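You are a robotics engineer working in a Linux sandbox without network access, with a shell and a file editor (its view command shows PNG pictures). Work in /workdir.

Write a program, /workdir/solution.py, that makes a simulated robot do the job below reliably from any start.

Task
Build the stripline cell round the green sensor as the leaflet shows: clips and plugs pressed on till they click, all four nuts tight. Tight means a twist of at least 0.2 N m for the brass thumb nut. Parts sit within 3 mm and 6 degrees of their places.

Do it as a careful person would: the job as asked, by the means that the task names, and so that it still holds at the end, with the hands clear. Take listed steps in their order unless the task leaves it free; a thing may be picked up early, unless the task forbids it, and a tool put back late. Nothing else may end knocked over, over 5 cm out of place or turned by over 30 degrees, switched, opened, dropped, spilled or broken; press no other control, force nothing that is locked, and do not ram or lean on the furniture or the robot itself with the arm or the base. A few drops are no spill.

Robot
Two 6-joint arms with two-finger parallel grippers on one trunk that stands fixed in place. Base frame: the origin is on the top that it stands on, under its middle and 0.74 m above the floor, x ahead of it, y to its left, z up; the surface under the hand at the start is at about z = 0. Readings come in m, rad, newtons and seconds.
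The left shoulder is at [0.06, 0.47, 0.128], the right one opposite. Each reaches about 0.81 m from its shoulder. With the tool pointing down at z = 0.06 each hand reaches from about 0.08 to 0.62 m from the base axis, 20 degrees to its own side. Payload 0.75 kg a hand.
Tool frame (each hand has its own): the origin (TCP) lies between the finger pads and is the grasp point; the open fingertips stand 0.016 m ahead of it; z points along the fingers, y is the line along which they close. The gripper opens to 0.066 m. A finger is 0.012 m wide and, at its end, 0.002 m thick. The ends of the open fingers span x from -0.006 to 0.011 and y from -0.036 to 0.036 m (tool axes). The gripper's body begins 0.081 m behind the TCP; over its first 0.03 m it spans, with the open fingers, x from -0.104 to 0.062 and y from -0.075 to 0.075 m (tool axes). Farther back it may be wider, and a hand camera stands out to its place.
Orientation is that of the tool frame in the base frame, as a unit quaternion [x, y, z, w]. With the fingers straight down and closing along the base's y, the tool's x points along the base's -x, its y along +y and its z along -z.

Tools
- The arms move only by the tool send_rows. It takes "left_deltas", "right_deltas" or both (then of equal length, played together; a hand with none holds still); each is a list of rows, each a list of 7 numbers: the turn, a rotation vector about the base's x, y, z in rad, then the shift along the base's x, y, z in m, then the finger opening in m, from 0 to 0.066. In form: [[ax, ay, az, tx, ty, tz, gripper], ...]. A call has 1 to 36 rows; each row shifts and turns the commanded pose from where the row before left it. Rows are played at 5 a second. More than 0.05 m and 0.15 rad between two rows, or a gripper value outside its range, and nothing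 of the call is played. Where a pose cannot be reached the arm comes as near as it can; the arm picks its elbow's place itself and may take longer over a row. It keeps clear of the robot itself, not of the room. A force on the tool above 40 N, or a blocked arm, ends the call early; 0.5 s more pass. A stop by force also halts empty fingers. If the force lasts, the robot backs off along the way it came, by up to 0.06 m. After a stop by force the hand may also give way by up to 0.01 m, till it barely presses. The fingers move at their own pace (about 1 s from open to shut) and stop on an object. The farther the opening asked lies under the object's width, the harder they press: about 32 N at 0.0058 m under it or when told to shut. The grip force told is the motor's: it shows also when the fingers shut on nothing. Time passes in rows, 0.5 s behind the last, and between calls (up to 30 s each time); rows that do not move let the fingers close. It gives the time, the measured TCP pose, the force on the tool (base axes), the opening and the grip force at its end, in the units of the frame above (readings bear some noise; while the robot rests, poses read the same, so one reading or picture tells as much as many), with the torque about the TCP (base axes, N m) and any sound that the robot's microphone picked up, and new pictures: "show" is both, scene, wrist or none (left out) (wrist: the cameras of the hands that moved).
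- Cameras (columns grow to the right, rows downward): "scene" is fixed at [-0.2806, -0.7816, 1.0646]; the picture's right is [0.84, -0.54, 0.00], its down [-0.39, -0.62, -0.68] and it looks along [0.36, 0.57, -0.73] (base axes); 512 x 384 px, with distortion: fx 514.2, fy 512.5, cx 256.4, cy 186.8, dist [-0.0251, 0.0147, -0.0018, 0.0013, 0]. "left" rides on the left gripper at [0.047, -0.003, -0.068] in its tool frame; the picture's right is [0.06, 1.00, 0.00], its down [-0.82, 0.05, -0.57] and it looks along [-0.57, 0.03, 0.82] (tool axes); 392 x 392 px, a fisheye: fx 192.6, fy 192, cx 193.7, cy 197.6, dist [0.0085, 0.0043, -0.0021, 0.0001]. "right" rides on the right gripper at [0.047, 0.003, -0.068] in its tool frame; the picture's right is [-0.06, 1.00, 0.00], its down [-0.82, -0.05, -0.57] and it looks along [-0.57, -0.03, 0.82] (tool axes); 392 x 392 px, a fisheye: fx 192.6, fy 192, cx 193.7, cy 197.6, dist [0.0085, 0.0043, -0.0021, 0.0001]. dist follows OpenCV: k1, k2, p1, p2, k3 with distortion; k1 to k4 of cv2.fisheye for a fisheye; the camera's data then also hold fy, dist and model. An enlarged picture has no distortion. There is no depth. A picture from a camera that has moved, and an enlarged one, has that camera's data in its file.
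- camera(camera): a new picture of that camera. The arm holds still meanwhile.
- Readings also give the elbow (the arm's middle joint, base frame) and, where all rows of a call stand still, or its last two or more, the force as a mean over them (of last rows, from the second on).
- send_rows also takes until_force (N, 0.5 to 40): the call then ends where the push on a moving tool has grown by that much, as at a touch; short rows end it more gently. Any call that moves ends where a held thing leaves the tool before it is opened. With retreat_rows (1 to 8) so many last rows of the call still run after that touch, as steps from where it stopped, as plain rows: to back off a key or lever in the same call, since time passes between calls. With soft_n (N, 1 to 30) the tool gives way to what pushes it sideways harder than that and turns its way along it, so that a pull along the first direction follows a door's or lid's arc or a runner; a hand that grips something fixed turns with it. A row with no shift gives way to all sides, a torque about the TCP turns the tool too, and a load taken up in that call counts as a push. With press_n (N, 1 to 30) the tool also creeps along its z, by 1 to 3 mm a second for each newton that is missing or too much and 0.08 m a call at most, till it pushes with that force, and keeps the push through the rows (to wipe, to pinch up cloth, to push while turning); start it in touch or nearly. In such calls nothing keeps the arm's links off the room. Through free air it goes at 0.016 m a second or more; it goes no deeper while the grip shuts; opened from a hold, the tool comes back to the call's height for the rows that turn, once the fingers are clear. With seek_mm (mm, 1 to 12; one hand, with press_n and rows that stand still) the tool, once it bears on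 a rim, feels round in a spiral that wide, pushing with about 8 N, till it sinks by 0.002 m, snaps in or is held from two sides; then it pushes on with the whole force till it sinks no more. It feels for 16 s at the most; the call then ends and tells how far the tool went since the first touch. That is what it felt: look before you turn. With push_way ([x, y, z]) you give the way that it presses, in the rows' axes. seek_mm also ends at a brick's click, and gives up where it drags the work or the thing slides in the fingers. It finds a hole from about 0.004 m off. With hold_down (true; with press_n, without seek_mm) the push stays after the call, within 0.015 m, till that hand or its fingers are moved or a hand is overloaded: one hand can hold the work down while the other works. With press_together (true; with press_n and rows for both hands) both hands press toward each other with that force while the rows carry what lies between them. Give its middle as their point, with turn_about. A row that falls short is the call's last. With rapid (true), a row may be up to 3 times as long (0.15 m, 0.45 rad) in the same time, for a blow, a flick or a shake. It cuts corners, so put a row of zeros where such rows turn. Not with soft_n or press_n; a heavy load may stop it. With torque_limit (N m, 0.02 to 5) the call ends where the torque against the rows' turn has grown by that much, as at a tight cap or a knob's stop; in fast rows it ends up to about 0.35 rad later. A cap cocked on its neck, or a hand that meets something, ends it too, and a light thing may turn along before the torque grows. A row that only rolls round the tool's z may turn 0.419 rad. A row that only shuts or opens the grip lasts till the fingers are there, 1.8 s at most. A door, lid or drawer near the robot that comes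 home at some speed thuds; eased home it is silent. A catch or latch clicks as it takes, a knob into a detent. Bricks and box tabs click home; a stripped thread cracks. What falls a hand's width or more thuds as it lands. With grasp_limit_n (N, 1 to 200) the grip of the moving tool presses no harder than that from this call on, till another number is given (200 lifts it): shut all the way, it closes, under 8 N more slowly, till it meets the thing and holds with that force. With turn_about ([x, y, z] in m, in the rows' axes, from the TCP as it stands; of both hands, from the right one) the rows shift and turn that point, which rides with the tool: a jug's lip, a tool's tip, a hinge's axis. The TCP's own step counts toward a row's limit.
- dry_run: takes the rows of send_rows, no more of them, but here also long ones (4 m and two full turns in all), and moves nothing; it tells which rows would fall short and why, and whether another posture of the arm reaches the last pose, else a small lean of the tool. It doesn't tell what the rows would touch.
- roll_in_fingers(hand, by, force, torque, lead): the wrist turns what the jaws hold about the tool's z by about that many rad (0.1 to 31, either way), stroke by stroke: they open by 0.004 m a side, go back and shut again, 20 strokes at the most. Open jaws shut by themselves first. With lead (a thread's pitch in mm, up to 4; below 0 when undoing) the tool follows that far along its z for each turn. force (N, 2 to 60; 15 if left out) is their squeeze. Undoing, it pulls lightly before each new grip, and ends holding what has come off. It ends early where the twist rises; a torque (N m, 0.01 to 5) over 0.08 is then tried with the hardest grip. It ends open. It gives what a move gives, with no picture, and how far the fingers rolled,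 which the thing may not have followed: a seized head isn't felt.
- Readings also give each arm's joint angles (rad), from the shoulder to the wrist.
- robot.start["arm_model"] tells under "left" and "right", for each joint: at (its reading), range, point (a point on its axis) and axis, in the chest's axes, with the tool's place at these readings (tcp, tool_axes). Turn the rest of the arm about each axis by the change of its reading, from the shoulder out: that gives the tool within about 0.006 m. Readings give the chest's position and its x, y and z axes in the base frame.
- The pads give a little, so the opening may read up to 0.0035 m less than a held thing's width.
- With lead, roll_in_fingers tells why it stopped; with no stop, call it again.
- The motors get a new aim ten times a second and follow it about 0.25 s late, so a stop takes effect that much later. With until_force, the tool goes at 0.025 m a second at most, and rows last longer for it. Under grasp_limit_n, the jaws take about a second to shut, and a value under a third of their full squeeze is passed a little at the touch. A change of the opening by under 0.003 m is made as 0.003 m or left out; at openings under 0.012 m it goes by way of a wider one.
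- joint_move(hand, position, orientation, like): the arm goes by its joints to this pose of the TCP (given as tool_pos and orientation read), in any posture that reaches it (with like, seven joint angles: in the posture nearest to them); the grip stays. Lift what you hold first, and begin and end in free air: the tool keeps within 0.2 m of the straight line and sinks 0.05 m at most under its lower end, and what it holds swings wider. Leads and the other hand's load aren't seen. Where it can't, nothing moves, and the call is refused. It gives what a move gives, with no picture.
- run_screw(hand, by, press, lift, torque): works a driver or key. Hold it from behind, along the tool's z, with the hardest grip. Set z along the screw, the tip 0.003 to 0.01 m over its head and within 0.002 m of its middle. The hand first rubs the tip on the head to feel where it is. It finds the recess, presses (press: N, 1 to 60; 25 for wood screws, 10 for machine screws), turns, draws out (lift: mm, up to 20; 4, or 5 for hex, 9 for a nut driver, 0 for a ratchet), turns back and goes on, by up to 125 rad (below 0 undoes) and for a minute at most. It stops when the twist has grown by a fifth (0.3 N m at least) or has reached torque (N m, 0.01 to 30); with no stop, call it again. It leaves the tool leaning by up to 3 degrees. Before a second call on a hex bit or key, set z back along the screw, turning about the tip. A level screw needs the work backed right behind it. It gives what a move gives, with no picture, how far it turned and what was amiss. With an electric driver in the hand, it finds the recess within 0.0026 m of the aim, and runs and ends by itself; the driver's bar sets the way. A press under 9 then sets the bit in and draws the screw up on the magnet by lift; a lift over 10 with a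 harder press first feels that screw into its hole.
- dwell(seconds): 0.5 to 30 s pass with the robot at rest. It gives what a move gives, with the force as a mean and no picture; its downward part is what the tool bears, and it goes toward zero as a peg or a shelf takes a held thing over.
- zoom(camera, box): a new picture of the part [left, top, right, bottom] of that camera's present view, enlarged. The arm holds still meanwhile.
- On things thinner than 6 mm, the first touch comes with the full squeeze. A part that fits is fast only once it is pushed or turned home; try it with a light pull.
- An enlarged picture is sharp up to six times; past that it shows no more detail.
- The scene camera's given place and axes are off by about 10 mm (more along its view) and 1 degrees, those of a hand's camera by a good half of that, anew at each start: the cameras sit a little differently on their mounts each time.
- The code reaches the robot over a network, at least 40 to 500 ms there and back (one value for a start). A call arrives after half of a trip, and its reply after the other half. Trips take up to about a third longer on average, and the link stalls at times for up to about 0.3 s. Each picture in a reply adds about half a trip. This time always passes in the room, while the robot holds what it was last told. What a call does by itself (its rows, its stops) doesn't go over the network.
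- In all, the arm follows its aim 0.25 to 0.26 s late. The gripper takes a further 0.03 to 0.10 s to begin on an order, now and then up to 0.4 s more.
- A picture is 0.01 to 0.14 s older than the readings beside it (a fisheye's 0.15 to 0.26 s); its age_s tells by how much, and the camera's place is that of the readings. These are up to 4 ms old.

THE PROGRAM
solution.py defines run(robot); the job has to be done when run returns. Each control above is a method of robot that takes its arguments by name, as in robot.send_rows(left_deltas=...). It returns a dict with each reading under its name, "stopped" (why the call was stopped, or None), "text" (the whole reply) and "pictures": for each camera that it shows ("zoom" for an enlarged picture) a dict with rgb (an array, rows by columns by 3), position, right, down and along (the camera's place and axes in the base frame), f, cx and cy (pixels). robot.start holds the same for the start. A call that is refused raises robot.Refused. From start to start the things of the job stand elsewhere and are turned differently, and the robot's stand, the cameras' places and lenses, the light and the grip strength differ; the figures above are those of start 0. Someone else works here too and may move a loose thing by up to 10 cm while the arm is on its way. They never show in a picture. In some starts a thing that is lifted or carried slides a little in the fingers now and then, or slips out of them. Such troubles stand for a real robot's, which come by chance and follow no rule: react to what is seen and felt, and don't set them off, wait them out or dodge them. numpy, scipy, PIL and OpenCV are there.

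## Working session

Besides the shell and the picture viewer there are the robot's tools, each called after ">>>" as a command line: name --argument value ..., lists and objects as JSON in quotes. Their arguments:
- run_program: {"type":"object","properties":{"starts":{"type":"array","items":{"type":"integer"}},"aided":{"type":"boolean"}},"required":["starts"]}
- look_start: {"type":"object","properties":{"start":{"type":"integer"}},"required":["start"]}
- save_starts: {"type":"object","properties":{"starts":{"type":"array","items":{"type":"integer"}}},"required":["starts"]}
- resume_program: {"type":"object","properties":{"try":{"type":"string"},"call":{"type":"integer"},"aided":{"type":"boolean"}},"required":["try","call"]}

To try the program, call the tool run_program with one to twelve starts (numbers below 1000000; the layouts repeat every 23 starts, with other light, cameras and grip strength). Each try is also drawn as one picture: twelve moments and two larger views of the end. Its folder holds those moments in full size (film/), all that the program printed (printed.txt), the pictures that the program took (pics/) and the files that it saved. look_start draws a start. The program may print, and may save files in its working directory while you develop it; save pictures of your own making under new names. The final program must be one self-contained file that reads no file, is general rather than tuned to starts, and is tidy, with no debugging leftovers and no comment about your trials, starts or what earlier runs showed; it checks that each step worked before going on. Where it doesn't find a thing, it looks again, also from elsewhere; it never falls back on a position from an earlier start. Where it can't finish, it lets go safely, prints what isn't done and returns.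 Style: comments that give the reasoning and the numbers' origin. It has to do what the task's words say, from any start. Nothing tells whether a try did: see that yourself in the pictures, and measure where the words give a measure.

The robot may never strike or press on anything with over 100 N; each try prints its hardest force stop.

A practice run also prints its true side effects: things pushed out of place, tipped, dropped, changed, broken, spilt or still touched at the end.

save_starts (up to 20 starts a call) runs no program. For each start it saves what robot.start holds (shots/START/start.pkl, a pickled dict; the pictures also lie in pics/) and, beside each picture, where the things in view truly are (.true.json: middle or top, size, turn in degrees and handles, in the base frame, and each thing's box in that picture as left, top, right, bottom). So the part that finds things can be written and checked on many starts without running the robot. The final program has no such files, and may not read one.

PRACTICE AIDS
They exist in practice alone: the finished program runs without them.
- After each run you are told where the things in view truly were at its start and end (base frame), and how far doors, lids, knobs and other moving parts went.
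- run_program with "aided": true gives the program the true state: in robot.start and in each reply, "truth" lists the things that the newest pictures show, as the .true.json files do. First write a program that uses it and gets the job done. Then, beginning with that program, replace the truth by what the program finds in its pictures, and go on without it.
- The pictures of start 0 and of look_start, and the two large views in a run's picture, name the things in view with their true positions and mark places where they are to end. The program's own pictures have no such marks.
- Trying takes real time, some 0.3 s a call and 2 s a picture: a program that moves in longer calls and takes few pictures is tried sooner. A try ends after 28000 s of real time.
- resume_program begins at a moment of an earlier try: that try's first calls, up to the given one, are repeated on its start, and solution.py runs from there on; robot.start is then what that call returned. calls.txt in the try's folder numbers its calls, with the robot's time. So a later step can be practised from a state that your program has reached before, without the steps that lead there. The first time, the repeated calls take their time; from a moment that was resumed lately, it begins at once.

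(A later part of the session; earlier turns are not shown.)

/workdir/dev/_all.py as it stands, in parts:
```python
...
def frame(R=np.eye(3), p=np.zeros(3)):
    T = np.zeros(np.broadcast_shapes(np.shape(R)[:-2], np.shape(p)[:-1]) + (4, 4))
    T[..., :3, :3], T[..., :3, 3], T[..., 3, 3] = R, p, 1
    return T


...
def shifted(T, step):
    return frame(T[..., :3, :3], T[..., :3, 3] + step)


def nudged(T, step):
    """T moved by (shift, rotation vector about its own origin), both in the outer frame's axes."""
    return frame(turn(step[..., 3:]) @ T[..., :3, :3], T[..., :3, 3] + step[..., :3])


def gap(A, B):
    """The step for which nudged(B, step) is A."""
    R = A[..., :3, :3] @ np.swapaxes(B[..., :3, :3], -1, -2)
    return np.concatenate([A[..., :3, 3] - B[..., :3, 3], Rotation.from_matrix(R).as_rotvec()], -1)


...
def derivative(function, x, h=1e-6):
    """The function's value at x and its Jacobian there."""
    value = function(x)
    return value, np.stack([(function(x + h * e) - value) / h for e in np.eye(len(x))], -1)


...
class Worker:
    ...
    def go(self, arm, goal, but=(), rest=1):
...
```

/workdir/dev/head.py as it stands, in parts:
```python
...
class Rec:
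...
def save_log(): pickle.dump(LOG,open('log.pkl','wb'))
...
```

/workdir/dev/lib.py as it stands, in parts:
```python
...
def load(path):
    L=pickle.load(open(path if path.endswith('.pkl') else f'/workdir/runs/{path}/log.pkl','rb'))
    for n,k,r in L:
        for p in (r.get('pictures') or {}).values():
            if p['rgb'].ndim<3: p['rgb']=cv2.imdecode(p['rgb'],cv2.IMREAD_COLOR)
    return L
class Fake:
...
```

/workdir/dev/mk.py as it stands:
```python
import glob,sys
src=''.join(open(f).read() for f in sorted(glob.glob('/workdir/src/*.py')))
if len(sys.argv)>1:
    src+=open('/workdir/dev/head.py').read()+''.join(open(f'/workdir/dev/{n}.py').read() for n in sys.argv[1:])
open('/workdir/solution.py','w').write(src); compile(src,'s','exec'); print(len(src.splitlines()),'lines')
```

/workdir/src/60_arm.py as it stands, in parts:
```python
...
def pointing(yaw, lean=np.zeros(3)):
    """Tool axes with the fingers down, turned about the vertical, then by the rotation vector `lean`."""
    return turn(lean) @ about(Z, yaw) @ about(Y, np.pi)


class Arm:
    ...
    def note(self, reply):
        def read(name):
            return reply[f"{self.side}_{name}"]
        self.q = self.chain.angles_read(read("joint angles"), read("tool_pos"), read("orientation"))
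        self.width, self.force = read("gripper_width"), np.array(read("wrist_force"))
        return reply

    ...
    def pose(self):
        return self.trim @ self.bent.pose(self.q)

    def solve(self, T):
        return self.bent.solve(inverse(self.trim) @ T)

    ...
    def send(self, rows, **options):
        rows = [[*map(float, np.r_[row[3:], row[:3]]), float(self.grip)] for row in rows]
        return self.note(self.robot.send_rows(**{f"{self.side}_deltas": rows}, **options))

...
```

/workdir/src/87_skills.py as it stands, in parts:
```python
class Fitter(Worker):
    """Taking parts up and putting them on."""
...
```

View /workdir/runs/013_start1/film.png

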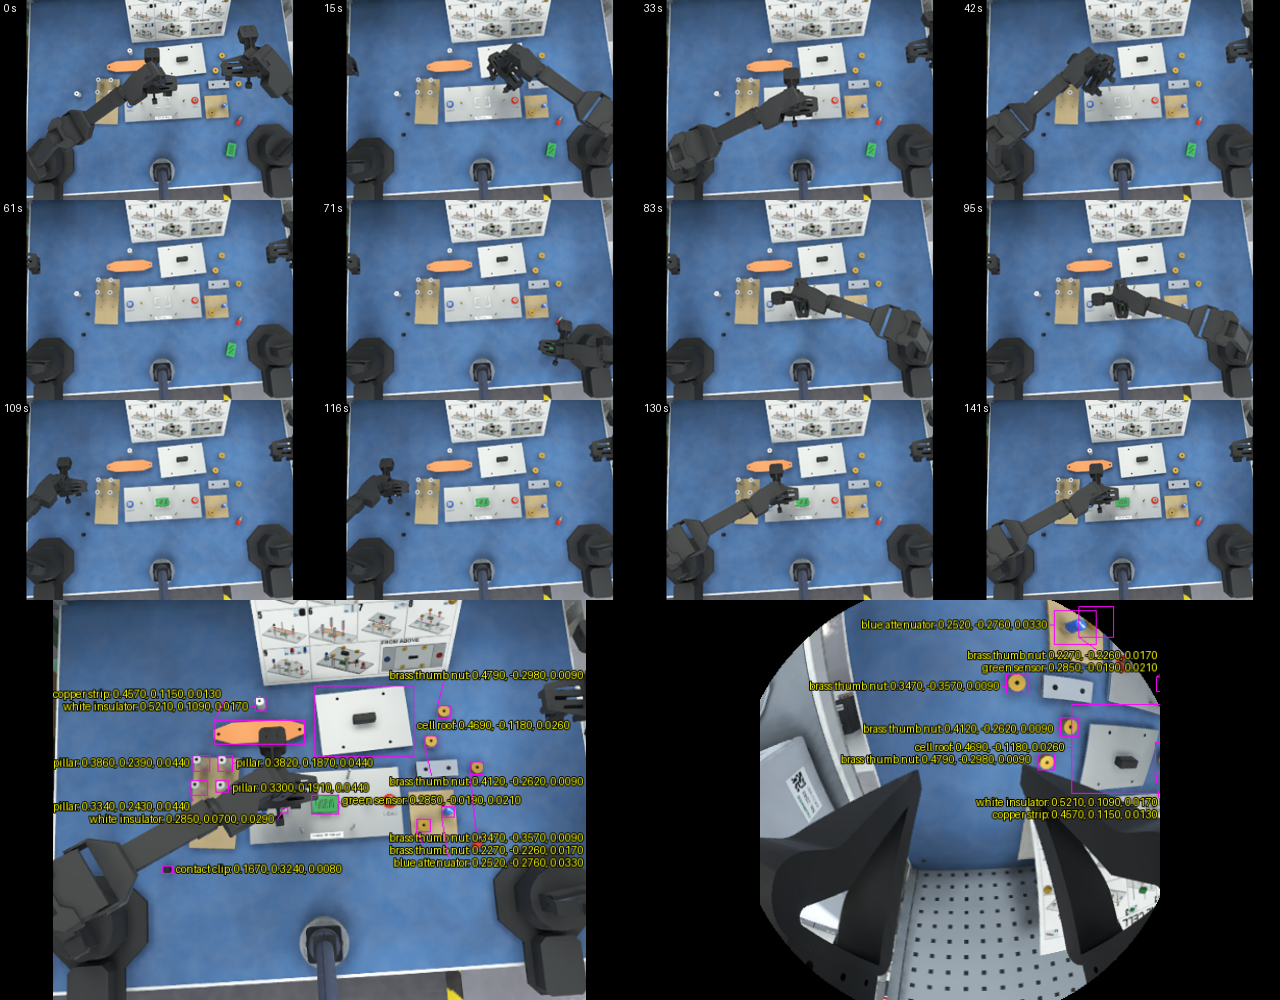

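```bash
cd /workdir/dev && cat > t14.py <<'E'
from lib import *
np.set_printoptions(precision=1,suppress=True,linewidth=200,floatmode='fixed')
L=load(sys.argv[1]); arms={h:Arm(Fake(L[0][2]),h) for h in('left','right')}
cmd={h:a.chain.pose(a.q) for h,a in arms.items()}
lo,hi=map(int,sys.argv[2:4])
for i,(n,k,r) in enumerate(L):
    if n!='send_rows': continue
    for h,a in arms.items():
        if f'{h}_deltas' not in k:
            q0=a.q; a.note(r)
            continue
        q0=a.q; c0=a.chain.solve(cmd[h])
        for row in k[f'{h}_deltas']: cmd[h]=nudged(cmd[h],np.r_[row[3:6],row[:3]])
        a.note(r); c=a.chain.solve(cmd[h])
        F=np.r_[r[f'{h}_wrist_force'],r[f'{h}_wrist_torque']]
        _,J=derivative(lambda q:gap(a.chain.pose(q),a.chain.pose(a.q)),a.q,1e-5)
        if lo<=i<=hi: print(i,h[0],len(k[f'{h}_deltas']),'dc',np.clip((c-c0)*1000,-99,99),'dq',np.clip((a.q-q0)*1000,-99,99),'lag',(c-a.q)*1000,'tau',J.T@F*np.array([1,1,1,10,10,10]))
E
python t14.py 013_start1 26 94 | sed 's/  */ /g'
```

```text
27 r 3 dc [-21.5 75.7 70.4 34.1 -99.0 -63.1] dq [ -4.4 59.6 72.1 23.5 -99.0 -38.3] lag [-25.0 27.8 5.5 28.2 -28.1 -40.9] tau [ 0.3 -0.6 -1.2 3.4 -0.8 0.4]
28 r 2 dc [-16.3 9.2 -16.1 8.3 -4.2 -20.9] dq [-22.8 10.8 -2.7 12.2 -7.5 -28.2] lag [-18.5 26.2 -7.9 24.3 -24.8 -33.5] tau [ 0.1 0.5 1.7 -0.1 8.6 -0.4]
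29 r 2 dc [ 7.2 -19.8 16.2 -6.2 3.4 7.4] dq [-0.2 -9.3 2.0 -1.4 1.2 3.7] lag [-11.1 15.7 6.2 19.5 -22.5 -29.8] tau [ -0.2 -0.2 -1.7 -1.0 -11.1 -0.6]
30 r 2 dc [ 6.1 19.9 -0.8 -3.9 1.9 4.1] dq [ 11.1 7.2 1.0 -10.1 1.1 10.3] lag [-16.1 28.4 4.4 25.7 -21.7 -36.0] tau [-0.1 -0.4 -0.5 -1.2 -0.5 -0.3]
31 r 3 dc [ -6.3 69.6 36.0 12.4 -99.0 -14.4] dq [ 2.3 67.8 35.7 5.2 -99.0 -0.1] lag [-24.8 30.2 4.7 32.9 -30.3 -50.3] tau [ 0.1 -0.4 -0.6 0.5 0.6 -0.1]
32 r 2 dc [ -5.5 0.6 -15.9 5.3 -4.5 -9.7] dq [ -9.7 2.0 -0.4 13.4 -9.2 -21.1] lag [-20.5 28.8 -10.8 24.9 -25.5 -39.0] tau [0.3 0.7 2.0 2.3 8.3 0.7]
33 r 2 dc [ 7.6 -20.0 0.1 -9.0 3.9 11.4] dq [ 0.1 -11.8 -2.5 -9.8 1.6 9.1] lag [-13.1 20.6 -8.3 25.6 -23.2 -36.7] tau [-0.2 0.8 0.8 -3.0 -1.5 -0.5]
34 r 2 dc [ 3.5 20.1 15.6 5.0 3.2 3.1] dq [10.9 6.8 4.3 -0.6 5.8 13.8] lag [-20.5 33.9 3.1 31.2 -25.8 -47.3] tau [-0.2 -0.5 -0.9 -2.1 -1.1 -0.5]
35 r 2 dc [ -7.5 3.4 -16.0 1.9 -3.5 -11.2] dq [ 0.6 8.2 -4.4 0.5 -3.0 -10.0] lag [-28.7 29.1 -8.6 32.6 -26.3 -48.6] tau [ 0.3 0.4 2.0 2.0 11.4 0.4]
36 r 1 dc [0.0 0.0 0.0 0.0 0.0 0.0] dq [-0.3 1.0 -0.9 -0.3 -3.9 -0.1] lag [-28.4 28.1 -7.6 32.9 -22.5 -48.5] tau [ 0.3 0.4 1.6 0.5 9.0 -0.8]
37 r 5 dc [ -3.7 -99.0 -87.9 -16.3 99.0 20.6] dq [ -8.7 -99.0 -88.1 -8.3 99.0 10.4] lag [-23.3 14.2 -7.4 25.0 -22.4 -38.3] tau [ 0.1 0.7 1.0 1.0 -1.3 0.5]
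38 r 26 dc [-99.0 99.0 -99.0 -45.3 99.0 -99.0] dq [-99.0 99.0 -99.0 -3.6 99.0 -99.0] lag [ 11.0 6.2 -10.2 -16.7 -0.6 9.2] tau [-0.0 -1.8 -1.1 0.7 0.1 0.8]
42 r 2 dc [ 9.6 0.4 26.5 -24.2 -55.6 31.3] dq [ 9.4 1.5 25.2 -19.8 -55.2 20.4] lag [ 11.2 5.1 -8.9 -21.1 -1.0 20.1] tau [-0.4 -0.6 -0.3 -1.2 0.6 -0.6]
43 r 3 dc [ 0.3 29.4 13.8 -4.0 -23.9 5.2] dq [ 1.5 17.5 12.1 -9.5 -19.1 12.6] lag [ 10.0 16.9 -7.3 -15.6 -5.8 12.7] tau [-0.2 -4.8 -2.5 -0.4 5.4 -0.5]
44 r 2 dc [ -7.9 -20.3 3.0 5.8 -6.0 -7.8] dq [-0.4 -0.6 2.8 1.4 -5.2 -0.3] lag [ 2.5 -2.7 -7.1 -11.2 -6.5 5.2] tau [ 0.4 -2.2 -2.5 1.7 -8.2 0.5]
45 r 2 dc [-0.7 -7.8 -0.3 4.1 -0.4 -7.5] dq [-1.0 -2.2 4.7 5.1 -8.6 -8.2] lag [ 2.7 -8.3 -12.1 -12.2 1.7 5.9] tau [-0.3 -0.6 -1.4 -0.8 -9.0 0.9]
46 r 2 dc [ 0.2 -5.2 -16.0 -6.1 8.7 7.9] dq [-1.1 0.1 -7.4 -1.0 9.2 -0.1] lag [ 4.1 -13.5 -20.6 -17.4 1.2 13.8] tau [-0.0 2.2 2.0 -1.0 5.2 -0.9]
47 r 2 dc [ 7.7 -5.8 16.2 -0.1 -4.0 0.7] dq [ 1.2 -0.8 3.9 -0.4 -4.6 3.2] lag [ 10.6 -18.6 -8.3 -17.0 1.8 11.3] tau [ -0.2 -0.8 -3.3 0.2 -22.6 -0.8]
49 r 2 dc [ 0.1 21.5 9.5 0.5 -15.9 -7.8] dq [ 0.2 -0.0 10.7 -0.0 -13.9 -2.0] lag [ 10.5 3.0 -9.6 -16.4 -0.3 5.4] tau [-0.4 -1.4 -1.3 0.5 -3.4 0.8]
50 r 3 dc [ 0.1 6.0 6.8 0.3 -12.9 0.3] dq [-0.1 -0.1 0.9 0.4 -7.0 -1.2] lag [ 10.7 9.2 -3.6 -16.6 -6.2 7.0] tau [-0.6 -4.2 -2.7 0.6 -2.1 0.5]
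51 r 2 dc [ -0.0 -6.7 -24.9 -0.2 19.7 7.7] dq [ 0.1 0.3 -8.4 -0.6 14.4 1.0] lag [ 10.6 2.1 -20.1 -16.2 -0.9 13.7] tau [ 0.1 1.3 3.4 -0.7 21.2 -1.1]
52 r 2 dc [ 0.1 3.1 20.7 0.5 -11.8 0.1] dq [ 0.2 0.0 7.7 -0.2 -13.5 0.3] lag [ 10.4 5.2 -7.1 -15.4 0.7 13.5] tau [-0.6 -3.0 -2.1 -0.7 -3.1 -0.8]
53 r 2 dc [-0.1 3.6 4.0 4.7 -7.7 -0.1] dq [0.3 0.2 0.0 0.2 0.2 0.1] lag [ 10.0 8.7 -3.1 -10.9 -7.1 13.3] tau [-0.5 -3.6 -1.7 -1.5 2.3 -1.5]
55 r 1 dc [0.0 0.0 0.0 0.0 0.0 0.0] dq [ 0.9 5.2 1.4 2.1 -1.8 -0.0] lag [ 9.1 3.5 -4.5 -13.0 -5.4 13.3] tau [-0.4 -1.8 -1.0 -2.6 0.8 -0.9]
56 r 4 dc [ -0.7 -75.5 -99.0 0.5 99.0 -10.2] dq [ -1.8 -50.9 -92.4 5.0 99.0 -4.7] lag [ 10.3 -21.1 -19.5 -17.6 0.2 7.9] tau [ 0.1 2.0 0.6 -0.4 -4.9 0.3]
58 r 23 dc [-99.0 -99.0 99.0 -9.1 99.0 99.0] dq [-99.0 -99.0 99.0 -17.9 99.0 99.0] lag [ 6.4 -7.7 4.6 -8.8 -3.7 5.4] tau [ -0.3 -0.6 -2.7 -1.3 -13.8 0.1]
59 l 7 dc [ 99.0 99.0 99.0 9.9 -99.0 99.0] dq [ 99.0 97.1 99.0 7.6 -99.0 99.0] lag [ 18.9 31.7 3.1 -21.3 -21.0 37.9] tau [-0.0 -0.9 -0.8 -2.6 0.3 -1.3]
62 l 3 dc [ 15.1 35.9 52.8 6.0 -96.4 0.7] dq [ 15.2 27.1 61.6 6.2 -97.7 6.0] lag [ 18.8 40.5 -5.7 -21.5 -19.7 32.5] tau [ 0.1 -0.9 -0.9 -1.6 -0.6 -1.3]
63 l 2 dc [ -8.1 6.7 -15.8 1.9 4.2 -8.7] dq [-0.1 11.5 -1.8 3.3 -1.5 -5.9] lag [ 10.8 35.8 -19.8 -22.9 -14.0 29.8] tau [ 0.4 0.4 2.4 2.7 12.4 0.2]
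64 l 2 dc [ -3.7 -20.3 -8.0 -6.6 2.3 -2.0] dq [-5.4 -5.7 -7.4 -1.7 3.1 -5.0] lag [ 12.5 21.2 -20.4 -27.8 -14.8 32.8] tau [ 0.1 1.6 1.1 2.4 -0.3 1.1]
65 l 4 dc [ 7.3 64.4 40.1 -1.4 -73.8 10.3] dq [ 3.8 48.1 25.6 -2.8 -72.0 5.1] lag [ 16.0 37.4 -6.0 -26.4 -16.6 38.0] tau [ 0.3 -0.9 -1.2 0.0 -2.5 -0.2]
66 l 2 dc [ -7.7 -20.1 1.5 5.3 -0.3 -7.5] dq [-0.2 -1.7 3.5 1.3 2.7 -1.6] lag [ 8.5 19.0 -8.0 -22.4 -19.6 32.1] tau [ 0.4 0.6 -0.9 1.1 -9.4 0.2]
67 l 2 dc [ -2.6 -1.7 -15.8 0.8 -2.3 -0.4] dq [-7.4 -3.7 -3.1 9.0 -9.1 -8.5] lag [ 13.3 21.0 -20.7 -30.5 -12.9 40.2] tau [ 0.2 1.3 1.1 0.8 1.6 -0.1]
68 l 2 dc [ 7.8 20.1 -0.1 -7.2 7.4 7.3] dq [-0.2 2.3 0.0 -5.0 8.8 3.0] lag [ 21.2 38.8 -20.9 -32.7 -14.3 44.5] tau [-0.0 0.5 2.4 1.2 11.7 -0.0]
69 l 2 dc [ 5.0 -0.0 0.3 -3.0 -3.9 5.1] dq [ 4.3 3.0 -3.9 -3.5 -6.9 1.7] lag [ 21.9 35.8 -16.7 -32.3 -11.3 47.9] tau [-0.4 -0.1 0.2 -1.2 2.4 0.1]
70 l 1 dc [0.0 0.0 0.0 0.0 0.0 0.0] dq [ 4.1 0.3 -0.5 -7.6 2.0 10.4] lag [ 17.7 35.5 -16.2 -24.7 -13.3 37.5] tau [-0.3 0.4 1.6 -0.9 7.0 -0.5]
71 l 5 dc [ 1.3 -99.0 -70.2 9.9 99.0 -14.4] dq [ 1.7 -91.3 -71.0 12.3 99.0 -17.3] lag [ 17.3 17.5 -15.5 -27.1 -14.3 40.4] tau [-0.1 1.4 1.3 -0.1 0.2 0.3]
72 l 14 dc [ 99.0 99.0 -99.0 3.9 99.0 99.0] dq [ 99.0 99.0 -99.0 -24.1 99.0 99.0] lag [ -1.1 24.2 -29.7 0.9 2.5 6.5] tau [-0.1 0.5 2.8 1.3 19.7 -0.8]
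76 l 2 dc [-12.6 -8.3 57.1 24.2 -57.3 -13.7] dq [ -8.6 -0.6 42.5 22.7 -56.8 -7.1] lag [ -5.1 16.6 -15.1 2.3 2.0 0.0] tau [-0.1 -1.1 -1.9 -1.7 -8.7 0.4]
77 l 2 dc [-1.6 -2.4 3.5 1.5 -0.3 -6.8] dq [-0.4 -0.2 4.2 0.1 -1.3 -1.5] lag [ -6.3 14.4 -15.8 3.6 3.0 -5.3] tau [ 0.3 -0.5 -1.6 0.3 -8.7 0.8]
78 l 2 dc [ -1.3 -2.3 -15.9 1.4 4.0 -5.3] dq [-3.2 -0.2 0.4 3.2 -2.1 -4.0] lag [ -4.4 12.3 -32.2 1.9 9.0 -6.7] tau [-0.0 1.5 1.5 0.8 3.6 0.5]
79 l 2 dc [ 7.9 -2.0 -1.1 -6.0 3.0 -1.5] dq [ 0.1 0.1 -0.8 1.0 1.7 -12.1] lag [ 3.4 10.2 -32.5 -5.1 10.4 4.0] tau [-0.0 1.4 1.0 0.3 0.5 0.3]
80 l 2 dc [ 1.7 -2.1 -0.4 -2.7 1.4 10.7] dq [ 0.0 0.2 -1.3 -3.0 0.2 0.3] lag [ 5.1 7.9 -31.5 -4.8 11.6 14.4] tau [-0.2 1.5 0.6 -0.1 -3.4 -0.7]
81 l 3 dc [ 1.7 25.9 33.6 0.3 -28.5 10.6] dq [ 2.0 4.7 22.2 -3.6 -25.6 15.9] lag [ 4.8 29.2 -20.1 -0.8 8.7 9.1] tau [-0.3 -1.4 -1.0 -1.6 -0.0 -0.4]
82 l 2 dc [ -0.3 1.5 -16.2 5.7 4.1 -8.0] dq [ 0.4 3.3 -4.5 5.7 3.1 -3.9] lag [ 4.1 27.3 -31.7 -0.8 9.7 5.0] tau [-0.1 0.1 1.1 0.6 8.4 0.7]
83 l 2 dc [ -7.6 -20.1 16.5 -6.0 -4.4 -1.3] dq [-1.6 -0.3 3.5 -1.8 -4.8 -1.4] lag [ -1.9 7.5 -18.7 -5.0 10.1 5.2] tau [ 0.3 0.3 -2.8 -0.4 -22.0 0.5]
84 l 2 dc [ 7.9 -1.5 -16.1 0.0 4.0 -0.0] dq [-0.1 0.0 -2.4 -2.0 4.9 0.0] lag [ 6.1 6.0 -32.4 -3.0 9.2 5.1] tau [-0.3 1.9 1.6 1.0 3.2 0.8]
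85 l 2 dc [ 1.0 -1.6 -0.1 5.9 -4.0 0.1] dq [ 1.5 -0.1 -5.9 4.0 1.4 -0.0] lag [ 5.5 4.5 -26.7 -1.1 3.8 5.2] tau [-0.3 2.2 1.7 -1.1 2.2 -0.6]
87 l 3 dc [ -8.0 24.0 27.5 -5.9 -20.9 0.1] dq [ -0.4 -1.2 23.4 -2.2 -28.4 -0.3] lag [ -2.0 29.8 -22.6 -4.8 11.2 5.7] tau [ 0.8 -1.0 -0.9 3.0 -1.6 -0.1]
88 l 3 dc [ -0.0 5.1 9.1 0.1 -14.2 0.6] dq [ -0.3 4.7 7.0 -0.1 -11.5 0.2] lag [ -1.8 30.2 -20.4 -4.7 8.5 6.0] tau [ 0.2 -1.7 -1.6 0.2 -3.3 -0.2]
89 l 9 dc [ -0.2 40.6 53.9 -0.1 -94.3 8.2] dq [ -0.3 36.4 56.2 0.9 -97.8 3.3] lag [ -1.7 34.3 -22.8 -5.7 12.0 10.9] tau [ 0.2 -1.8 -1.8 -0.8 -5.4 -0.4]
90 l 3 dc [ 0.0 4.2 -12.1 -0.3 -4.1 -8.0] dq [-0.6 9.6 -2.3 -0.5 -0.6 -2.0] lag [ -1.0 28.9 -32.6 -5.5 8.4 5.0] tau [ 0.4 0.7 2.7 3.7 15.6 0.8]
91 l 3 dc [ 7.8 3.9 20.2 0.0 -12.1 -0.0] dq [ 1.3 -1.5 7.4 -1.8 -12.1 0.3] lag [ 5.4 34.3 -19.8 -3.7 8.5 4.6] tau [ 0.1 -4.5 -3.8 0.8 -6.3 1.0]
93 l 1 dc [0.0 0.0 0.0 0.0 0.0 0.0] dq [-0.1 4.4 1.6 1.0 2.5 -1.4] lag [ 5.5 29.9 -21.4 -4.6 6.0 6.1] tau [ 0.1 -0.9 -0.2 0.8 2.0 1.0]
94 l 4 dc [ 0.4 -88.1 -94.9 0.3 99.0 -0.6] dq [ 1.6 -60.4 -85.6 -1.5 99.0 0.2] lag [ 4.3 2.1 -30.7 -2.9 6.6 5.3] tau [-0.2 1.9 1.1 0.1 -0.8 -0.8]
```

```bash
cd /workdir/dev && cat ctl1.py ctl2.py e3.py e4.py | cut -c1-260; python - <<'E'
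from lib import *
L=load('013_start1')
print(L[45][2]['text'][:900]); print(L[45][1]); print([k for k in L[45][2] if not k.startswith(('left','right'))])
E
```

```text
import io,contextlib
with contextlib.redirect_stdout(io.StringIO()): from kin2 import *
L=pickle.load(open('../runs/004_start1/log.pkl','rb'))
h='left'; k=K(h)
cmd=tool(L[0][2],h)
for n,kw,r in L[1:]:
    if n!='send_rows': continue
    for row in kw['left_deltas']: cmd=nudged(cmd,np.r_[row[3:6],row[:3]])
    T=tool(r,h); q=ikfine(k,np.array(r[h+'_joint angles'])[J],T)
    qc=least_squares(lambda x:gap(k.fk(x)[0],cmd),q).x
    tau=fric(k,q,r,h)
    print((np.sum(kw['left_deltas'],0)[3:6]*1000).round(0),'err mm',(gap(cmd,T)[:3]*1000).round(1),'dq mrad',((qc-q)*1000).round(0),'tau',tau.round(2))
from lib import *
from scipy.optimize import least_squares
def tool(r,h): return frame(Rotation.from_quat(r[h+'_orientation']).as_matrix(),r[h+'_tool_pos'])
def ikfine(k,q,T):
    def f(x): g=gap(k.pose(x),T); return np.r_[g[:3]/0.00008,g[3:]/0.0007,(x-q)/0.0005]
    return least_squares(f,q).x
if __name__=='__main__':
  for d in sys.argv[1:]:
    L=pickle.load(open(d+'/log.pkl','rb'))
    for h in('left','right'):
        k=Chain(L[0][2]['arm_model'][h],np.array([0,0,0.128]))
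        st=[(kw['dq'],ikfine(k,np.array(r[h+'_joint angles'])[JOINTS],tool(r,h))) for n,kw,r in L if 'dq' in kw]
        for j in range(6):
            s=st[j*16:(j+1)*16]; qs=np.array([x[1] for x in s]); qs-=qs[1]
            print(h[0],j,(qs[:,j]*1000).round(1),'others',(np.abs(np.delete(qs,j,1)).max()*1000).round(1))
def run(robot):
    R=Rec(robot); S=robot.start
    H=('left','right'); ch={h:Chain(S['arm_model'][h],np.array([0,0,0.128])) for h in H}
    goto(R,'left',[0.3,0.12,0.16],down(0)); goto(R,'right',[0.3,-0.25,0.14],down(0))
    q={h:np.array(R.last[h+'_joint angles'])[JOINTS] for h in H}
    def step(dq):
        kw={}
        for h in H:
            g=gap(ch[h].pose(q[h]+dq),ch[h].pose(q[h])); q[h]=q[h]+dq
            kw[h+'_deltas']=[[*map(float,np.r_[g[3:],g[:3]]),0.066]]
        R.send_rows(**kw); LOG[-1][1]['dq']=dq
    for j in range(6):
        e=np.eye(6)[j]
        step(-0.04*e); step(0.04*e)
        for i in range(6): step(-0.005*e)
        for i in range(6): step(0.005*e)
        for i in range(2): step(0*e)
    goto(R,'left',[0.3,0.0,0.14],down(0,-10))
    for w in (0.066,0.044,0.022,0.008):
        R.send_rows(left_deltas=[[0,0,0,0,0,0,w]]*4,right_deltas=[[0,0,0,0,0,0,w]]*4)
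        for h in H:
            R.camera(camera=h); R.zoom(camera=h,box=[96,140,296,340])
    save()
def run(robot):
    R=Rec(robot); S=robot.start; h='left'
    ch=Chain(S['arm_model'][h],np.array([0,0,0.128]))
    goto(R,'left',[0.3,0.06,0.16],down(0))
    def T(): p,M=pose(R.last,h); return frame(M,p)
    def row(g): return [*map(float,np.r_[g[3:],g[:3]]),0.066]
    zero=row(np.zeros(6))
    def series(tag,fn):
        fn(np.zeros(3)); fn(np.zeros(3)); T0=T(); acc=np.zeros(3); t0=R.last['t']; out=[]
        for d in [(0,0,0)]*2+[(.5,0,0)]*3+[(0,.5,0)]*3+[(-.7,-.7,0)]*3:
            d=np.array(d)/1000; acc+=d; fn(d); g=gap(T(),T0); out.append(np.r_[(g[:3]-acc)*1000,g[3:]*1000])
        out=np.array(out); print(tag,'std',out.std(0).round(2),'max',abs(out).max(0).round(1),'s/each',round((R.last['t']-t0)/11,2))
    up=np.r_[0,0,0.015,0,0,0]
    series('vert',lambda d:R.send_rows(left_deltas=[row(up+np.r_[d,0,0,0]),zero,row(-up)]))
    series('vert slow',lambda d:R.send_rows(left_deltas=[row(up+np.r_[d,0,0,0]),zero]+[row(-up/4)]*4))
    q=np.array(R.last[h+'_joint angles'])[JOINTS]
    for amp in (1,1.6):
        dq=amp*np.array([0.02,-0.03,0.025,0.02,0.02,0.02]); hop=gap(ch.pose(q+dq),ch.pose(q)); print(hop)
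        series(f'joint {amp}',lambda d:R.send_rows(left_deltas=[row(hop+np.r_[d,0,0,0]),zero,row(-hop)]))
        series(f'joint2 {amp}',lambda d:R.send_rows(left_deltas=[row(hop+np.r_[d,0,0,0]),zero,row(-hop/2),row(-hop/2),zero]))
    tgt=T()
    def jm(d):
        tgt[:3,3]+=d
        R.send_rows(left_deltas=[row(hop),zero])
        R.joint_move(hand=h,position=list(map(float,tgt[:3,3])),orientation=list(map(float,Rot.from_matrix(tgt[:3,:3]).as_quat())))
    series('joint_move',jm); print(gap(T(),tgt),R.last['text'])
    def jm2(d):
        tgt[:3,3]+=d
        R.joint_move(hand=h,position=list(map(float,tgt[:3,3])),orientation=list(map(float,Rot.from_matrix(tgt[:3,:3]).as_quat())))
    series('joint_move only',jm2); print(gap(T(),tgt))
    save()
t: 88.3
left_tool_pos: [0.3915, 0.4431, 0.2412]
left_orientation: [0.015, 0.998, 0.056, 0.031]
left_wrist_force: [2.2, -1.1, 1.3]
left_wrist_torque: [-0.05, 0.04, -0.03]
left_gripper_width: 0.066
left_grip_force: 0.2
left_joint angles: [0.154, -0.122, 0.0, 1.672, -0.12, 1.546, 0.124]
left_elbow: [0.082, 0.4671, 0.433]
right_tool_pos: [0.282, -0.0194, 0.0433]
right_orientation: [-0.693, 0.72, 0.027, -0.012]
right_wrist_force: [2.3, 3.6, 0.3]
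right_wrist_torque: [0.01, -0.08, -0.09]
right_gripper_width: 0.0349
right_grip_force: 31.1
right_joint angles: [1.089, 0.606, 0.0, 1.297, 0.063, 1.246, -0.464]
right_elbow: [0.162, -0.2748, 0.3409]
right joints allow a turn about the tool's z of: [3.491, -2.443]
chest position: [-0.0001, -0.0002, 0.128]
chest axes: [[1.0, 0.0, 0.0], [0.0, 1.0, 0.0], [0.0, 0.0, 1.0]]
{'right_deltas': [[0.009634376851657014, -0.0006392737624857267, 0.005473725149991693, 1.0170870875958471e-05, 0.000905174405216775, 0.0040732564829703555, 0.0], [0.0, 0.0, 0.0, 0.0, 0.0, 0.0, 0.0]]}
['stopped', 'text', 't', 'chest position', 'chest axes', 'pictures', 'wall']
```

```bash
cd /workdir/dev && for r in 005_start1 006_start1 007_start1; do echo $r; head -c 1500 ../runs/$r/printed.txt; done; sed -i 's/from lib import \*/from lib import */' ctl2.py; python ctl2.py ../runs/006_start1 2>&1 | sed 's/  */ /g'
```

```text
005_start1
006_start1
007_start1
vert std [0.67 0.45 0.97 1.96 0.77 0.01] max [2.1 1.1 3.6 6.  4.  0. ] s/each 1.19
vert slow std [0.66 0.7  1.22 1.34 0.99 0.  ] max [1.5 1.4 2.4 4.  2.  0. ] s/each 1.78
[-0.0168  0.0025  0.0067  0.0033  0.0248  0.0011]
joint 1 std [0.62 0.34 0.33 1.97 0.85 1.15] max [1.3 0.8 1.  6.  2.  4. ] s/each 1.22
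joint2 1 std [0.41 0.66 0.57 2.86 2.15 2.33] max [0.8 1.8 1.3 4.  8.  4. ] s/each 1.59
[-0.0269  0.0043  0.0107  0.0058  0.0396  0.0014]
joint 1.6 std [0.71 0.8  0.66 1.87 2.95 1.67] max [1.6 2.9 1.8 4.  4.  4. ] s/each 1.21
joint2 1.6 std [0.52 0.39 0.43 1.54 1.54 2.61] max [ 1.6  1.2  1.   6.   2.  10. ] s/each 1.58
joint_move std [0.14 0.23 0.18 3.29 1.73 1.33] max [0.6 0.6 0.5 4.  4.  6. ] s/each 1.82
[-0.0034  0.0029 -0.0084  0.026   0.0159 -0.0002] t: 136.5
left_tool_pos: [0.2904, 0.0638, 0.1547]
left_orientation: [0.002, 1.0, 0.009, -0.012]
left_wrist_force: [-4.9, 8.7, -2.5]
left_wrist_torque: [0.04, 0.09, 0.1]
left_gripper_width: 0.066
left_grip_force: 0.0
left_joint angles: [1.049, 0.407, 0.0, 1.248, 0.012, 1.513, 1.044]
left_elbow: [0.146, 0.3189, 0.38]
right_tool_pos: [0.3194, -0.2694, 0.2913]
right_orientation: [-0.002, 1.0, -0.007, -0.006]
right_wrist_force: [0.1, -0.2, -0.8]
right_wrist_torque: [-0.03, -0.01, 0.01]
right_gripper_width: 0.066
right_grip_force: 0.0
right_joint angles: [0.66, -0.073, 0.0, 1.443, -0.002, 1.789, 0.656]
right_elbow: [0.0901, -0.4468, 0.4321]
chest position: [-0.0001, -0.0002, 0.128]
chest axes: [[1.0, 0.0, 0.0], [0.0, 1.0, 0.0], [0.l 0 [-35.3 0. 0.2 -2.4 -8.2 -12.2 -16.8 -24.2 -24.6 -21.2 -17.4 -11.7 -5.6 -3. -3. -2.8] others 6.8
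l 1 [-12.2 0. 0.4 0.8 0.6 0.7 0.3 -0.2 -0.9 -0.9 -1.2 -1.3 -1.3 1.6 7.2 7.3] others 7.0
l 2 [-29. 0. 0.9 -2.6 -4.4 -8.3 -16.8 -18.2 -18.1 -17.7 -13.4 -9.9 -7.4 2.7 3.5 3.7] others 4.9
l 3 [-35.3 0. 0.5 -6.8 -13.9 -14. -21.3 -23.9 -26.3 -26.3 -19.3 -10.3 -10.3 -5.3 -4.8 -4.8] others 4.8
l 4 [-29.7 0. 3.7 3.2 -5.1 -13.7 -13.7 -23.8 -24.4 -17. -10.6 -10.4 -3.7 3.6 3.8 3.8] others 4.9
l 5 [-28. 0. 0.4 -1.4 -1.3 -16.9 -16.9 -24.3 -24.3 -18.2 -18. -13.5 -6.6 -6.1 -6.1 -6.1] others 4.9
r 0 [-26.6 0. -0.1 -0.1 -1.9 -7.7 -11.9 -16. -17.7 -17.6 -14. -7.6 -4.3 0.7 0.7 0.8] others 7.1
r 1 [-17.3 0. 0.6 0.8 0.4 0.3 -6.6 -8.6 -8.5 -8.9 -9.2 -8.8 0.2 1.9 2.1 2.7] others 4.0
r 2 [-28.3 0. -0.3 0.3 -4.3 -12.1 -19.1 -20.6 -20.6 -20.6 -16.6 -13.5 -7.1 1.8 1.9 2. ] others 9.3
r 3 [-36.9 0. -3.5 -8.7 -13.9 -18.8 -23.3 -33.3 -28.3 -24.6 -23.3 -11.4 -11.2 -5.4 -5.4 -5.3] others 5.7
r 4 [-34.3 0. -6.8 -6.8 -13.6 -20.7 -20.7 -27.2 -27.2 -24.2 -20.9 -18.2 -5. 2.1 2.6 2.6] others 4.3
r 5 [-34.9 0. 0. 0. -10.5 -10.6 -18.7 -19.4 -19.4 -19.4 -13.7 -10.1 -4.8 -4.8 -4.8 -3.3] others 5.6
```

```bash
cd /workdir/dev && cat > t15.py <<'E'
from lib import *
np.set_printoptions(precision=1,suppress=True,linewidth=200,floatmode='fixed')
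L=load('006_start1'); h='left'; a=Arm(Fake(L[0][2]),h); c=None
for i,(n,k,r) in enumerate(L):
    if 'dq' not in k: continue
    a.note(r)
    if c is None: c=a.q.copy()-k['dq']; q0=c.copy()
    c=c+k['dq']
    F=np.r_[r[f'{h}_wrist_force'],r[f'{h}_wrist_torque']]
    _,J=derivative(lambda q:gap(a.chain.pose(q),a.chain.pose(a.q)),a.q,1e-5)
    j=(i-[m for m,x in enumerate(L) if 'dq' in x[1]][0])//16
    if j in(1,5): print(j,(c-q0)[j]*1000//1,'q',(a.q-q0)*1000,'tau',np.array2string(J.T@F,precision=2))
E
python t15.py | sed 's/  */ /g'
```

```text
1 -41.0 q [ -4.3 -36.7 3.0 -3.1 -2.9 -0.5] tau [ 0.27 0.88 -0.89 0.16 -1.13 0.00]
1 0.0 q [ -3.0 -24.5 6.3 -3.1 -9.2 1.8] tau [-0.05 -1.14 -1.03 -0.00 -0.07 -0.08]
1 -6.0 q [ -2.1 -24.1 7.9 -2.6 -7.4 2.1] tau [ 0.34 -0.55 0.12 0.18 0.27 -0.06]
1 -11.0 q [ -2.5 -23.7 7.6 -1.5 -3.6 1.9] tau [ 0.10 0.80 1.85 -0.11 0.88 -0.08]
1 -16.0 q [ -2.2 -23.9 7.5 -2.7 -9.2 2.1] tau [-0.04 0.33 -0.98 -0.13 -0.82 -0.05]
1 -21.0 q [ -1.8 -23.8 7.4 -3.0 -5.8 1.6] tau [ 0.18 0.57 -0.02 -0.03 -0.37 -0.05]
1 -26.0 q [ -2.1 -24.2 7.4 2.6 -4.8 1.9] tau [-0.07 0.92 -0.52 -0.08 -0.78 0.08]
1 -31.0 q [ -2.1 -24.7 6.8 3.8 -2.1 1.8] tau [ 0.28 1.12 0.06 0.06 -0.61 0.03]
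1 -26.0 q [ -2.5 -25.3 7.1 3.4 -3.9 1.7] tau [ 0.13 1.28 0.19 0.02 -0.44 0.07]
1 -21.0 q [ -2.6 -25.4 6.8 2.3 -4.2 1.8] tau [-0.33 0.40 0.40 -0.09 0.02 -0.02]
1 -16.0 q [ -3.0 -25.7 6.9 2.4 -5.9 1.6] tau [-0.19 -0.42 -0.93 -0.05 -0.42 -0.03]
1 -11.0 q [ -2.9 -25.8 7.3 2.0 -9.0 1.7] tau [-0.19 0.03 1.11 -0.04 0.73 -0.03]
1 -6.0 q [ -2.5 -25.7 7.5 0.7 -9.0 1.8] tau [ 0.02 -0.80 -0.48 0.08 0.13 -0.03]
1 0.0 q [ -2.8 -22.8 7.8 2.0 -10.4 1.7] tau [ 0.06 -0.57 0.56 0.07 0.62 -0.01]
1 0.0 q [ -3.0 -17.3 7.7 2.3 -2.3 1.6] tau [-0.23 0.41 2.08 -0.10 1.29 -0.03]
1 0.0 q [ -3.0 -17.2 7.5 2.3 -2.4 1.6] tau [ 0.10 0.15 1.36 0.08 0.86 -0.00]
5 -41.0 q [ -2.1 -13.4 7.0 0.1 -7.1 -33.9] tau [-0.13 -0.06 0.33 -0.13 0.20 0.06]
5 0.0 q [ -1.9 -13.7 7.4 0.6 -6.6 -5.8] tau [ 0.06 0.20 1.18 -0.13 0.71 -0.08]
5 -6.0 q [ -2.3 -13.1 7.4 2.5 -5.1 -5.5] tau [-0.08 -0.08 1.12 -0.13 0.81 0.01]
5 -11.0 q [ -2.1 -12.9 7.1 0.7 -7.1 -7.3] tau [-0.21 -0.30 -0.52 0.04 -0.13 0.11]
5 -16.0 q [ -2.0 -13.0 7.2 0.3 -7.3 -7.3] tau [-0.33 0.12 -0.28 -0.05 -0.19 0.09]
5 -21.0 q [ -2.3 -13.1 7.4 2.6 -7.3 -22.9] tau [-0.09 0.18 0.56 -0.12 0.27 0.07]
5 -26.0 q [ -2.4 -13.2 7.5 2.6 -7.2 -23.0] tau [0.18 0.26 0.36 0.05 0.06 0.06]
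5 -31.0 q [ -2.4 -13.2 7.5 3.7 -6.9 -30.3] tau [ 0.05 -0.14 0.06 -0.02 0.06 0.12]
5 -26.0 q [ -2.4 -13.2 7.5 3.7 -6.9 -30.3] tau [0.61 0.03 0.14 0.27 0.06 0.07]
5 -21.0 q [ -2.4 -13.6 7.2 2.4 -10.0 -24.2] tau [-0.59 -0.69 -1.30 -0.25 -0.51 -0.08]
5 -16.0 q [ -1.9 -13.6 7.2 1.1 -10.0 -24.0] tau [ 0.46 -0.35 -0.82 0.22 -0.40 -0.08]
5 -11.0 q [ -2.4 -13.3 7.2 0.9 -1.7 -19.4] tau [ 0.25 0.76 1.98 0.14 1.06 -0.07]
5 -6.0 q [ -1.8 -13.0 6.4 -1.0 -5.4 -12.5] tau [-0.01 0.04 0.96 -0.13 0.63 -0.11]
5 0.0 q [ -2.2 -13.2 6.7 0.5 -5.1 -12.1] tau [ 0.68 0.03 1.08 0.15 0.69 -0.12]
5 0.0 q [ -2.2 -13.2 6.7 0.5 -5.1 -12.1] tau [-0.08 0.52 1.56 -0.23 0.83 -0.11]
5 0.0 q [ -2.2 -13.1 6.6 0.5 -5.2 -12.1] tau [-0.06 0.02 1.21 -0.17 0.80 -0.10]
```

```bash
cd /workdir && tail -c 1300 runs/007_start1/printed.txt | grep -a "joint_move" ; cat > dev/m2.py <<'E'
def run(robot):
    R=Rec(robot); W=Fitter(R); a=W.arms[0]
    np.set_printoptions(precision=1,floatmode='fixed')
    try:
        W.go(a,frame(pointing(0),[0.3,0.1,0.16]))
        def series(tag,fn,n=10):
            fn(); fn(); q=[]; t=R.last['t']
            for i in range(n): fn(); q.append(a.q)
            q=np.array(q); P=a.chain.pose(q); g=gap(P,P[0])
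            print(tag,'q std',q.std(0)*1000,'pose',g.std(0)*1000,'drift',g[-1,:3]*1000,'s',round((R.last['t']-t)/n,2))
        z=np.zeros(6); up=np.r_[0,0,0.015,0,0,0]
        series('zero',lambda:a.send([z]),5)
        series('tiny',lambda:a.send([z+1e-6]))
        series('tiny5',lambda:a.send([z+1e-6]*5),6)
        series('vert',lambda:a.send([up,z,-up]))
        series('vert rest',lambda:a.send([up,z,-up,z,z,z]))
        series('ease',lambda:a.send([up,z]+[-up*f for f in(0.4,0.27,0.17,0.1,0.04,0.02)]))
        series('two calls',lambda:(a.send([up]),a.send([-up])))
        T=a.chain.pose(a.q)
        def jm(T): a.note(R.joint_move(hand='left',position=T[:3,3].tolist(),orientation=Rotation.from_matrix(T[:3,:3]).as_quat().tolist()))
        series('jm',lambda:(jm(shifted(T,Z*0.015)),jm(T)),8)
        series('jm+rows',lambda:(jm(shifted(T,Z*0.03)),jm(shifted(T,Z*0.015)),a.send([-up])),8)
        series('until',lambda:(a.send([up]),a.send([-up],until_force=30)),8)
    finally: save_log()
E
python dev/mk.py m2
```

```text
joint_move std [0.14 0.23 0.18 3.29 1.73 1.33] max [0.6 0.6 0.5 4.  4.  6. ] s/each 1.82
joint_move only std [0.98 0.56 0.09 1.   0.   0.57] max [2.4 1.2 0.2 2.  0.  2. ] s/each 0.78
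1658 lines
```

>>> run_program --starts '[1]'

```text
start 1: the program ran to its end; ended at 173 s after 158 calls; force stops 0; side effects: none; picture: runs/014_start1/film.png
truly, at the start (base frame, m): pillar middle [0.386, 0.239, 0.044], turned 175.0 degrees; pillar middle [0.382, 0.187, 0.044], turned 175.0 degrees; pillar middle [0.334, 0.243, 0.044], turned 175.0 degrees; pillar middle [0.33, 0.191, 0.044], turned 175.0 degrees; white insulator middle [0.521, 0.109, 0.017], turned 115.0 degrees; white insulator middle [0.342, 0.344, 0.017], turned 37.0 degrees; green sensor middle [0.067, -0.294, 0.009], turned -16.0 degrees; copper strip middle [0.457, 0.115, 0.013], turned -90.0 degrees; cell roof middle [0.469, -0.118, 0.026], turned -87.0 degrees; brass thumb nut middle [0.412, -0.262, 0.009], turned -84.0 degrees; brass thumb nut middle [0.347, -0.357, 0.009], turned -26.0 degrees; brass thumb nut middle [0.227, -0.226, 0.017], turned 180.0 degrees; brass thumb nut middle [0.479, -0.298, 0.009], turned -114.0 degrees; contact clip middle [0.255, 0.304, 0.008], turned 100.0 degrees; contact clip middle [0.167, 0.324, 0.008], turned 15.0 degrees; blue attenuator middle [0.252, -0.276, 0.033], turned 53.0 degrees
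truly, at the end (base frame, m): pillar middle [0.386, 0.239, 0.044], turned 175.0 degrees; pillar middle [0.382, 0.187, 0.044], turned 175.0 degrees; pillar middle [0.334, 0.243, 0.044], turned 175.0 degrees; pillar middle [0.33, 0.191, 0.044], turned 175.0 degrees; white insulator middle [0.521, 0.109, 0.017], turned 115.0 degrees; white insulator middle [0.342, 0.344, 0.017], turned 37.0 degrees; green sensor middle [0.067, -0.294, 0.009], turned -16.0 degrees; copper strip middle [0.457, 0.115, 0.013], turned -90.0 degrees; cell roof middle [0.469, -0.118, 0.026], turned -87.0 degrees; brass thumb nut middle [0.412, -0.262, 0.009], turned -84.0 degrees; brass thumb nut middle [0.347, -0.357, 0.009], turned -26.0 degrees; brass thumb nut middle [0.227, -0.226, 0.017], turned 180.0 degrees; brass thumb nut middle [0.479, -0.298, 0.009], turned -114.0 degrees; contact clip middle [0.255, 0.304, 0.008], turned 100.0 degrees; contact clip middle [0.167, 0.324, 0.008], turned 15.0 degrees; blue attenuator middle [0.252, -0.276, 0.033], turned 53.0 degrees
zero q std [0.3 0.6 0.6 0.2 0.2 0.1] pose [0.0 0.2 0.1 0.3 0.1 0.2] drift [-0.1  0.4  0.4] s 0.78
tiny q std [0.4 0.5 0.5 0.2 0.2 0.1] pose [0.1 0.2 0.1 0.1 0.3 0.3] drift [0.3 0.5 0.3] s 0.79
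tiny5 q std [0.1 0.5 0.2 0.2 0.1 0.4] pose [0.1 0.1 0.2 0.2 0.3 0.3] drift [-0.1  0.3  0.5] s 1.62
vert q std [0.1 0.6 1.9 0.1 0.9 0.0] pose [0.2 0.2 0.7 1.3 0.9 0.1] drift [-0.1  0.3  0.3] s 1.18
vert rest q std [0.2 0.5 2.2 0.2 1.4 0.1] pose [0.2 0.3 0.6 0.9 0.7 0.2] drift [-0.2  0.7  0.4] s 1.78
ease q std [0.1 0.3 1.1 0.1 1.1 0.0] pose [0.1 0.1 0.3 0.7 0.6 0.0] drift [ 0.1 -0.1  0.2] s 2.19
two calls q std [0.2 0.4 1.6 0.2 1.1 0.7] pose [0.1 0.2 0.6 0.7 0.4 0.6] drift [-0.1  0.2  0.4] s 1.59
jm q std [0.2 0.6 0.7 0.1 0.8 0.1] pose [0.2 0.1 0.3 0.6 0.5 0.1] drift [ 0.1  0.0 -0.8] s 1.68
jm+rows q std [0.2 0.2 2.0 0.2 0.8 0.1] pose [0.3 0.3 0.6 1.4 0.9 0.1] drift [-0.2  0.5 -1.3] s 2.51
until q std [0.2 0.3 1.4 0.2 0.9 0.8] pose [0.1 0.2 0.5 0.8 0.4 0.6] drift [-0.1 -0.1 -0.1] s 1.97
```

```bash
cd /workdir && cat > dev/m2.py <<'E'
def run(robot):
    R=Rec(robot); W=Fitter(R); a=W.arms[0]
    np.set_printoptions(precision=1,floatmode='fixed',linewidth=300)
    try:
        W.go(a,frame(pointing(0),[0.3,0.1,0.16]))
        for tag,d,n in (('roll',np.r_[0,0,0,0,0,0.0015],24),('x',np.r_[0.0003,0,0,0,0,0],30)):
            q0=a.q; q=[]
            for i in range(n): a.send([d]); q.append(a.q-q0)
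            with open(tag+'.txt','w') as f:
                for row in np.array(q).T*1000: print(' '.join(f'{v:.1f}' for v in row),file=f)
    finally: save_log()
E
python dev/mk.py m2
```

```text
1645 lines
```

>>> run_program --starts '[1]'

```text
start 1: the program ran to its end; ended at 45 s after 55 calls; force stops 0; side effects: none; picture: runs/015_start1/film.png
truly, at the start (base frame, m): pillar middle [0.386, 0.239, 0.044], turned 175.0 degrees; pillar middle [0.382, 0.187, 0.044], turned 175.0 degrees; pillar middle [0.334, 0.243, 0.044], turned 175.0 degrees; pillar middle [0.33, 0.191, 0.044], turned 175.0 degrees; white insulator middle [0.521, 0.109, 0.017], turned 115.0 degrees; white insulator middle [0.342, 0.344, 0.017], turned 37.0 degrees; green sensor middle [0.067, -0.294, 0.009], turned -16.0 degrees; copper strip middle [0.457, 0.115, 0.013], turned -90.0 degrees; cell roof middle [0.469, -0.118, 0.026], turned -87.0 degrees; brass thumb nut middle [0.412, -0.262, 0.009], turned -84.0 degrees; brass thumb nut middle [0.347, -0.357, 0.009], turned -26.0 degrees; brass thumb nut middle [0.227, -0.226, 0.017], turned 180.0 degrees; brass thumb nut middle [0.479, -0.298, 0.009], turned -114.0 degrees; contact clip middle [0.255, 0.304, 0.008], turned 100.0 degrees; contact clip middle [0.167, 0.324, 0.008], turned 15.0 degrees; blue attenuator middle [0.252, -0.276, 0.033], turned 53.0 degrees
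truly, at the end (base frame, m): pillar middle [0.386, 0.239, 0.044], turned 175.0 degrees; pillar middle [0.382, 0.187, 0.044], turned 175.0 degrees; pillar middle [0.334, 0.243, 0.044], turned 175.0 degrees; pillar middle [0.33, 0.191, 0.044], turned 175.0 degrees; white insulator middle [0.521, 0.109, 0.017], turned 115.0 degrees; white insulator middle [0.342, 0.344, 0.017], turned 37.0 degrees; green sensor middle [0.067, -0.294, 0.009], turned -16.0 degrees; copper strip middle [0.457, 0.115, 0.013], turned -90.0 degrees; cell roof middle [0.469, -0.118, 0.026], turned -87.0 degrees; brass thumb nut middle [0.412, -0.262, 0.009], turned -84.0 degrees; brass thumb nut middle [0.347, -0.357, 0.009], turned -26.0 degrees; brass thumb nut middle [0.227, -0.226, 0.017], turned 180.0 degrees; brass thumb nut middle [0.479, -0.298, 0.009], turned -114.0 degrees; contact clip middle [0.255, 0.304, 0.008], turned 100.0 degrees; contact clip middle [0.167, 0.324, 0.008], turned 15.0 degrees; blue attenuator middle [0.252, -0.276, 0.033], turned 53.0 degrees
```

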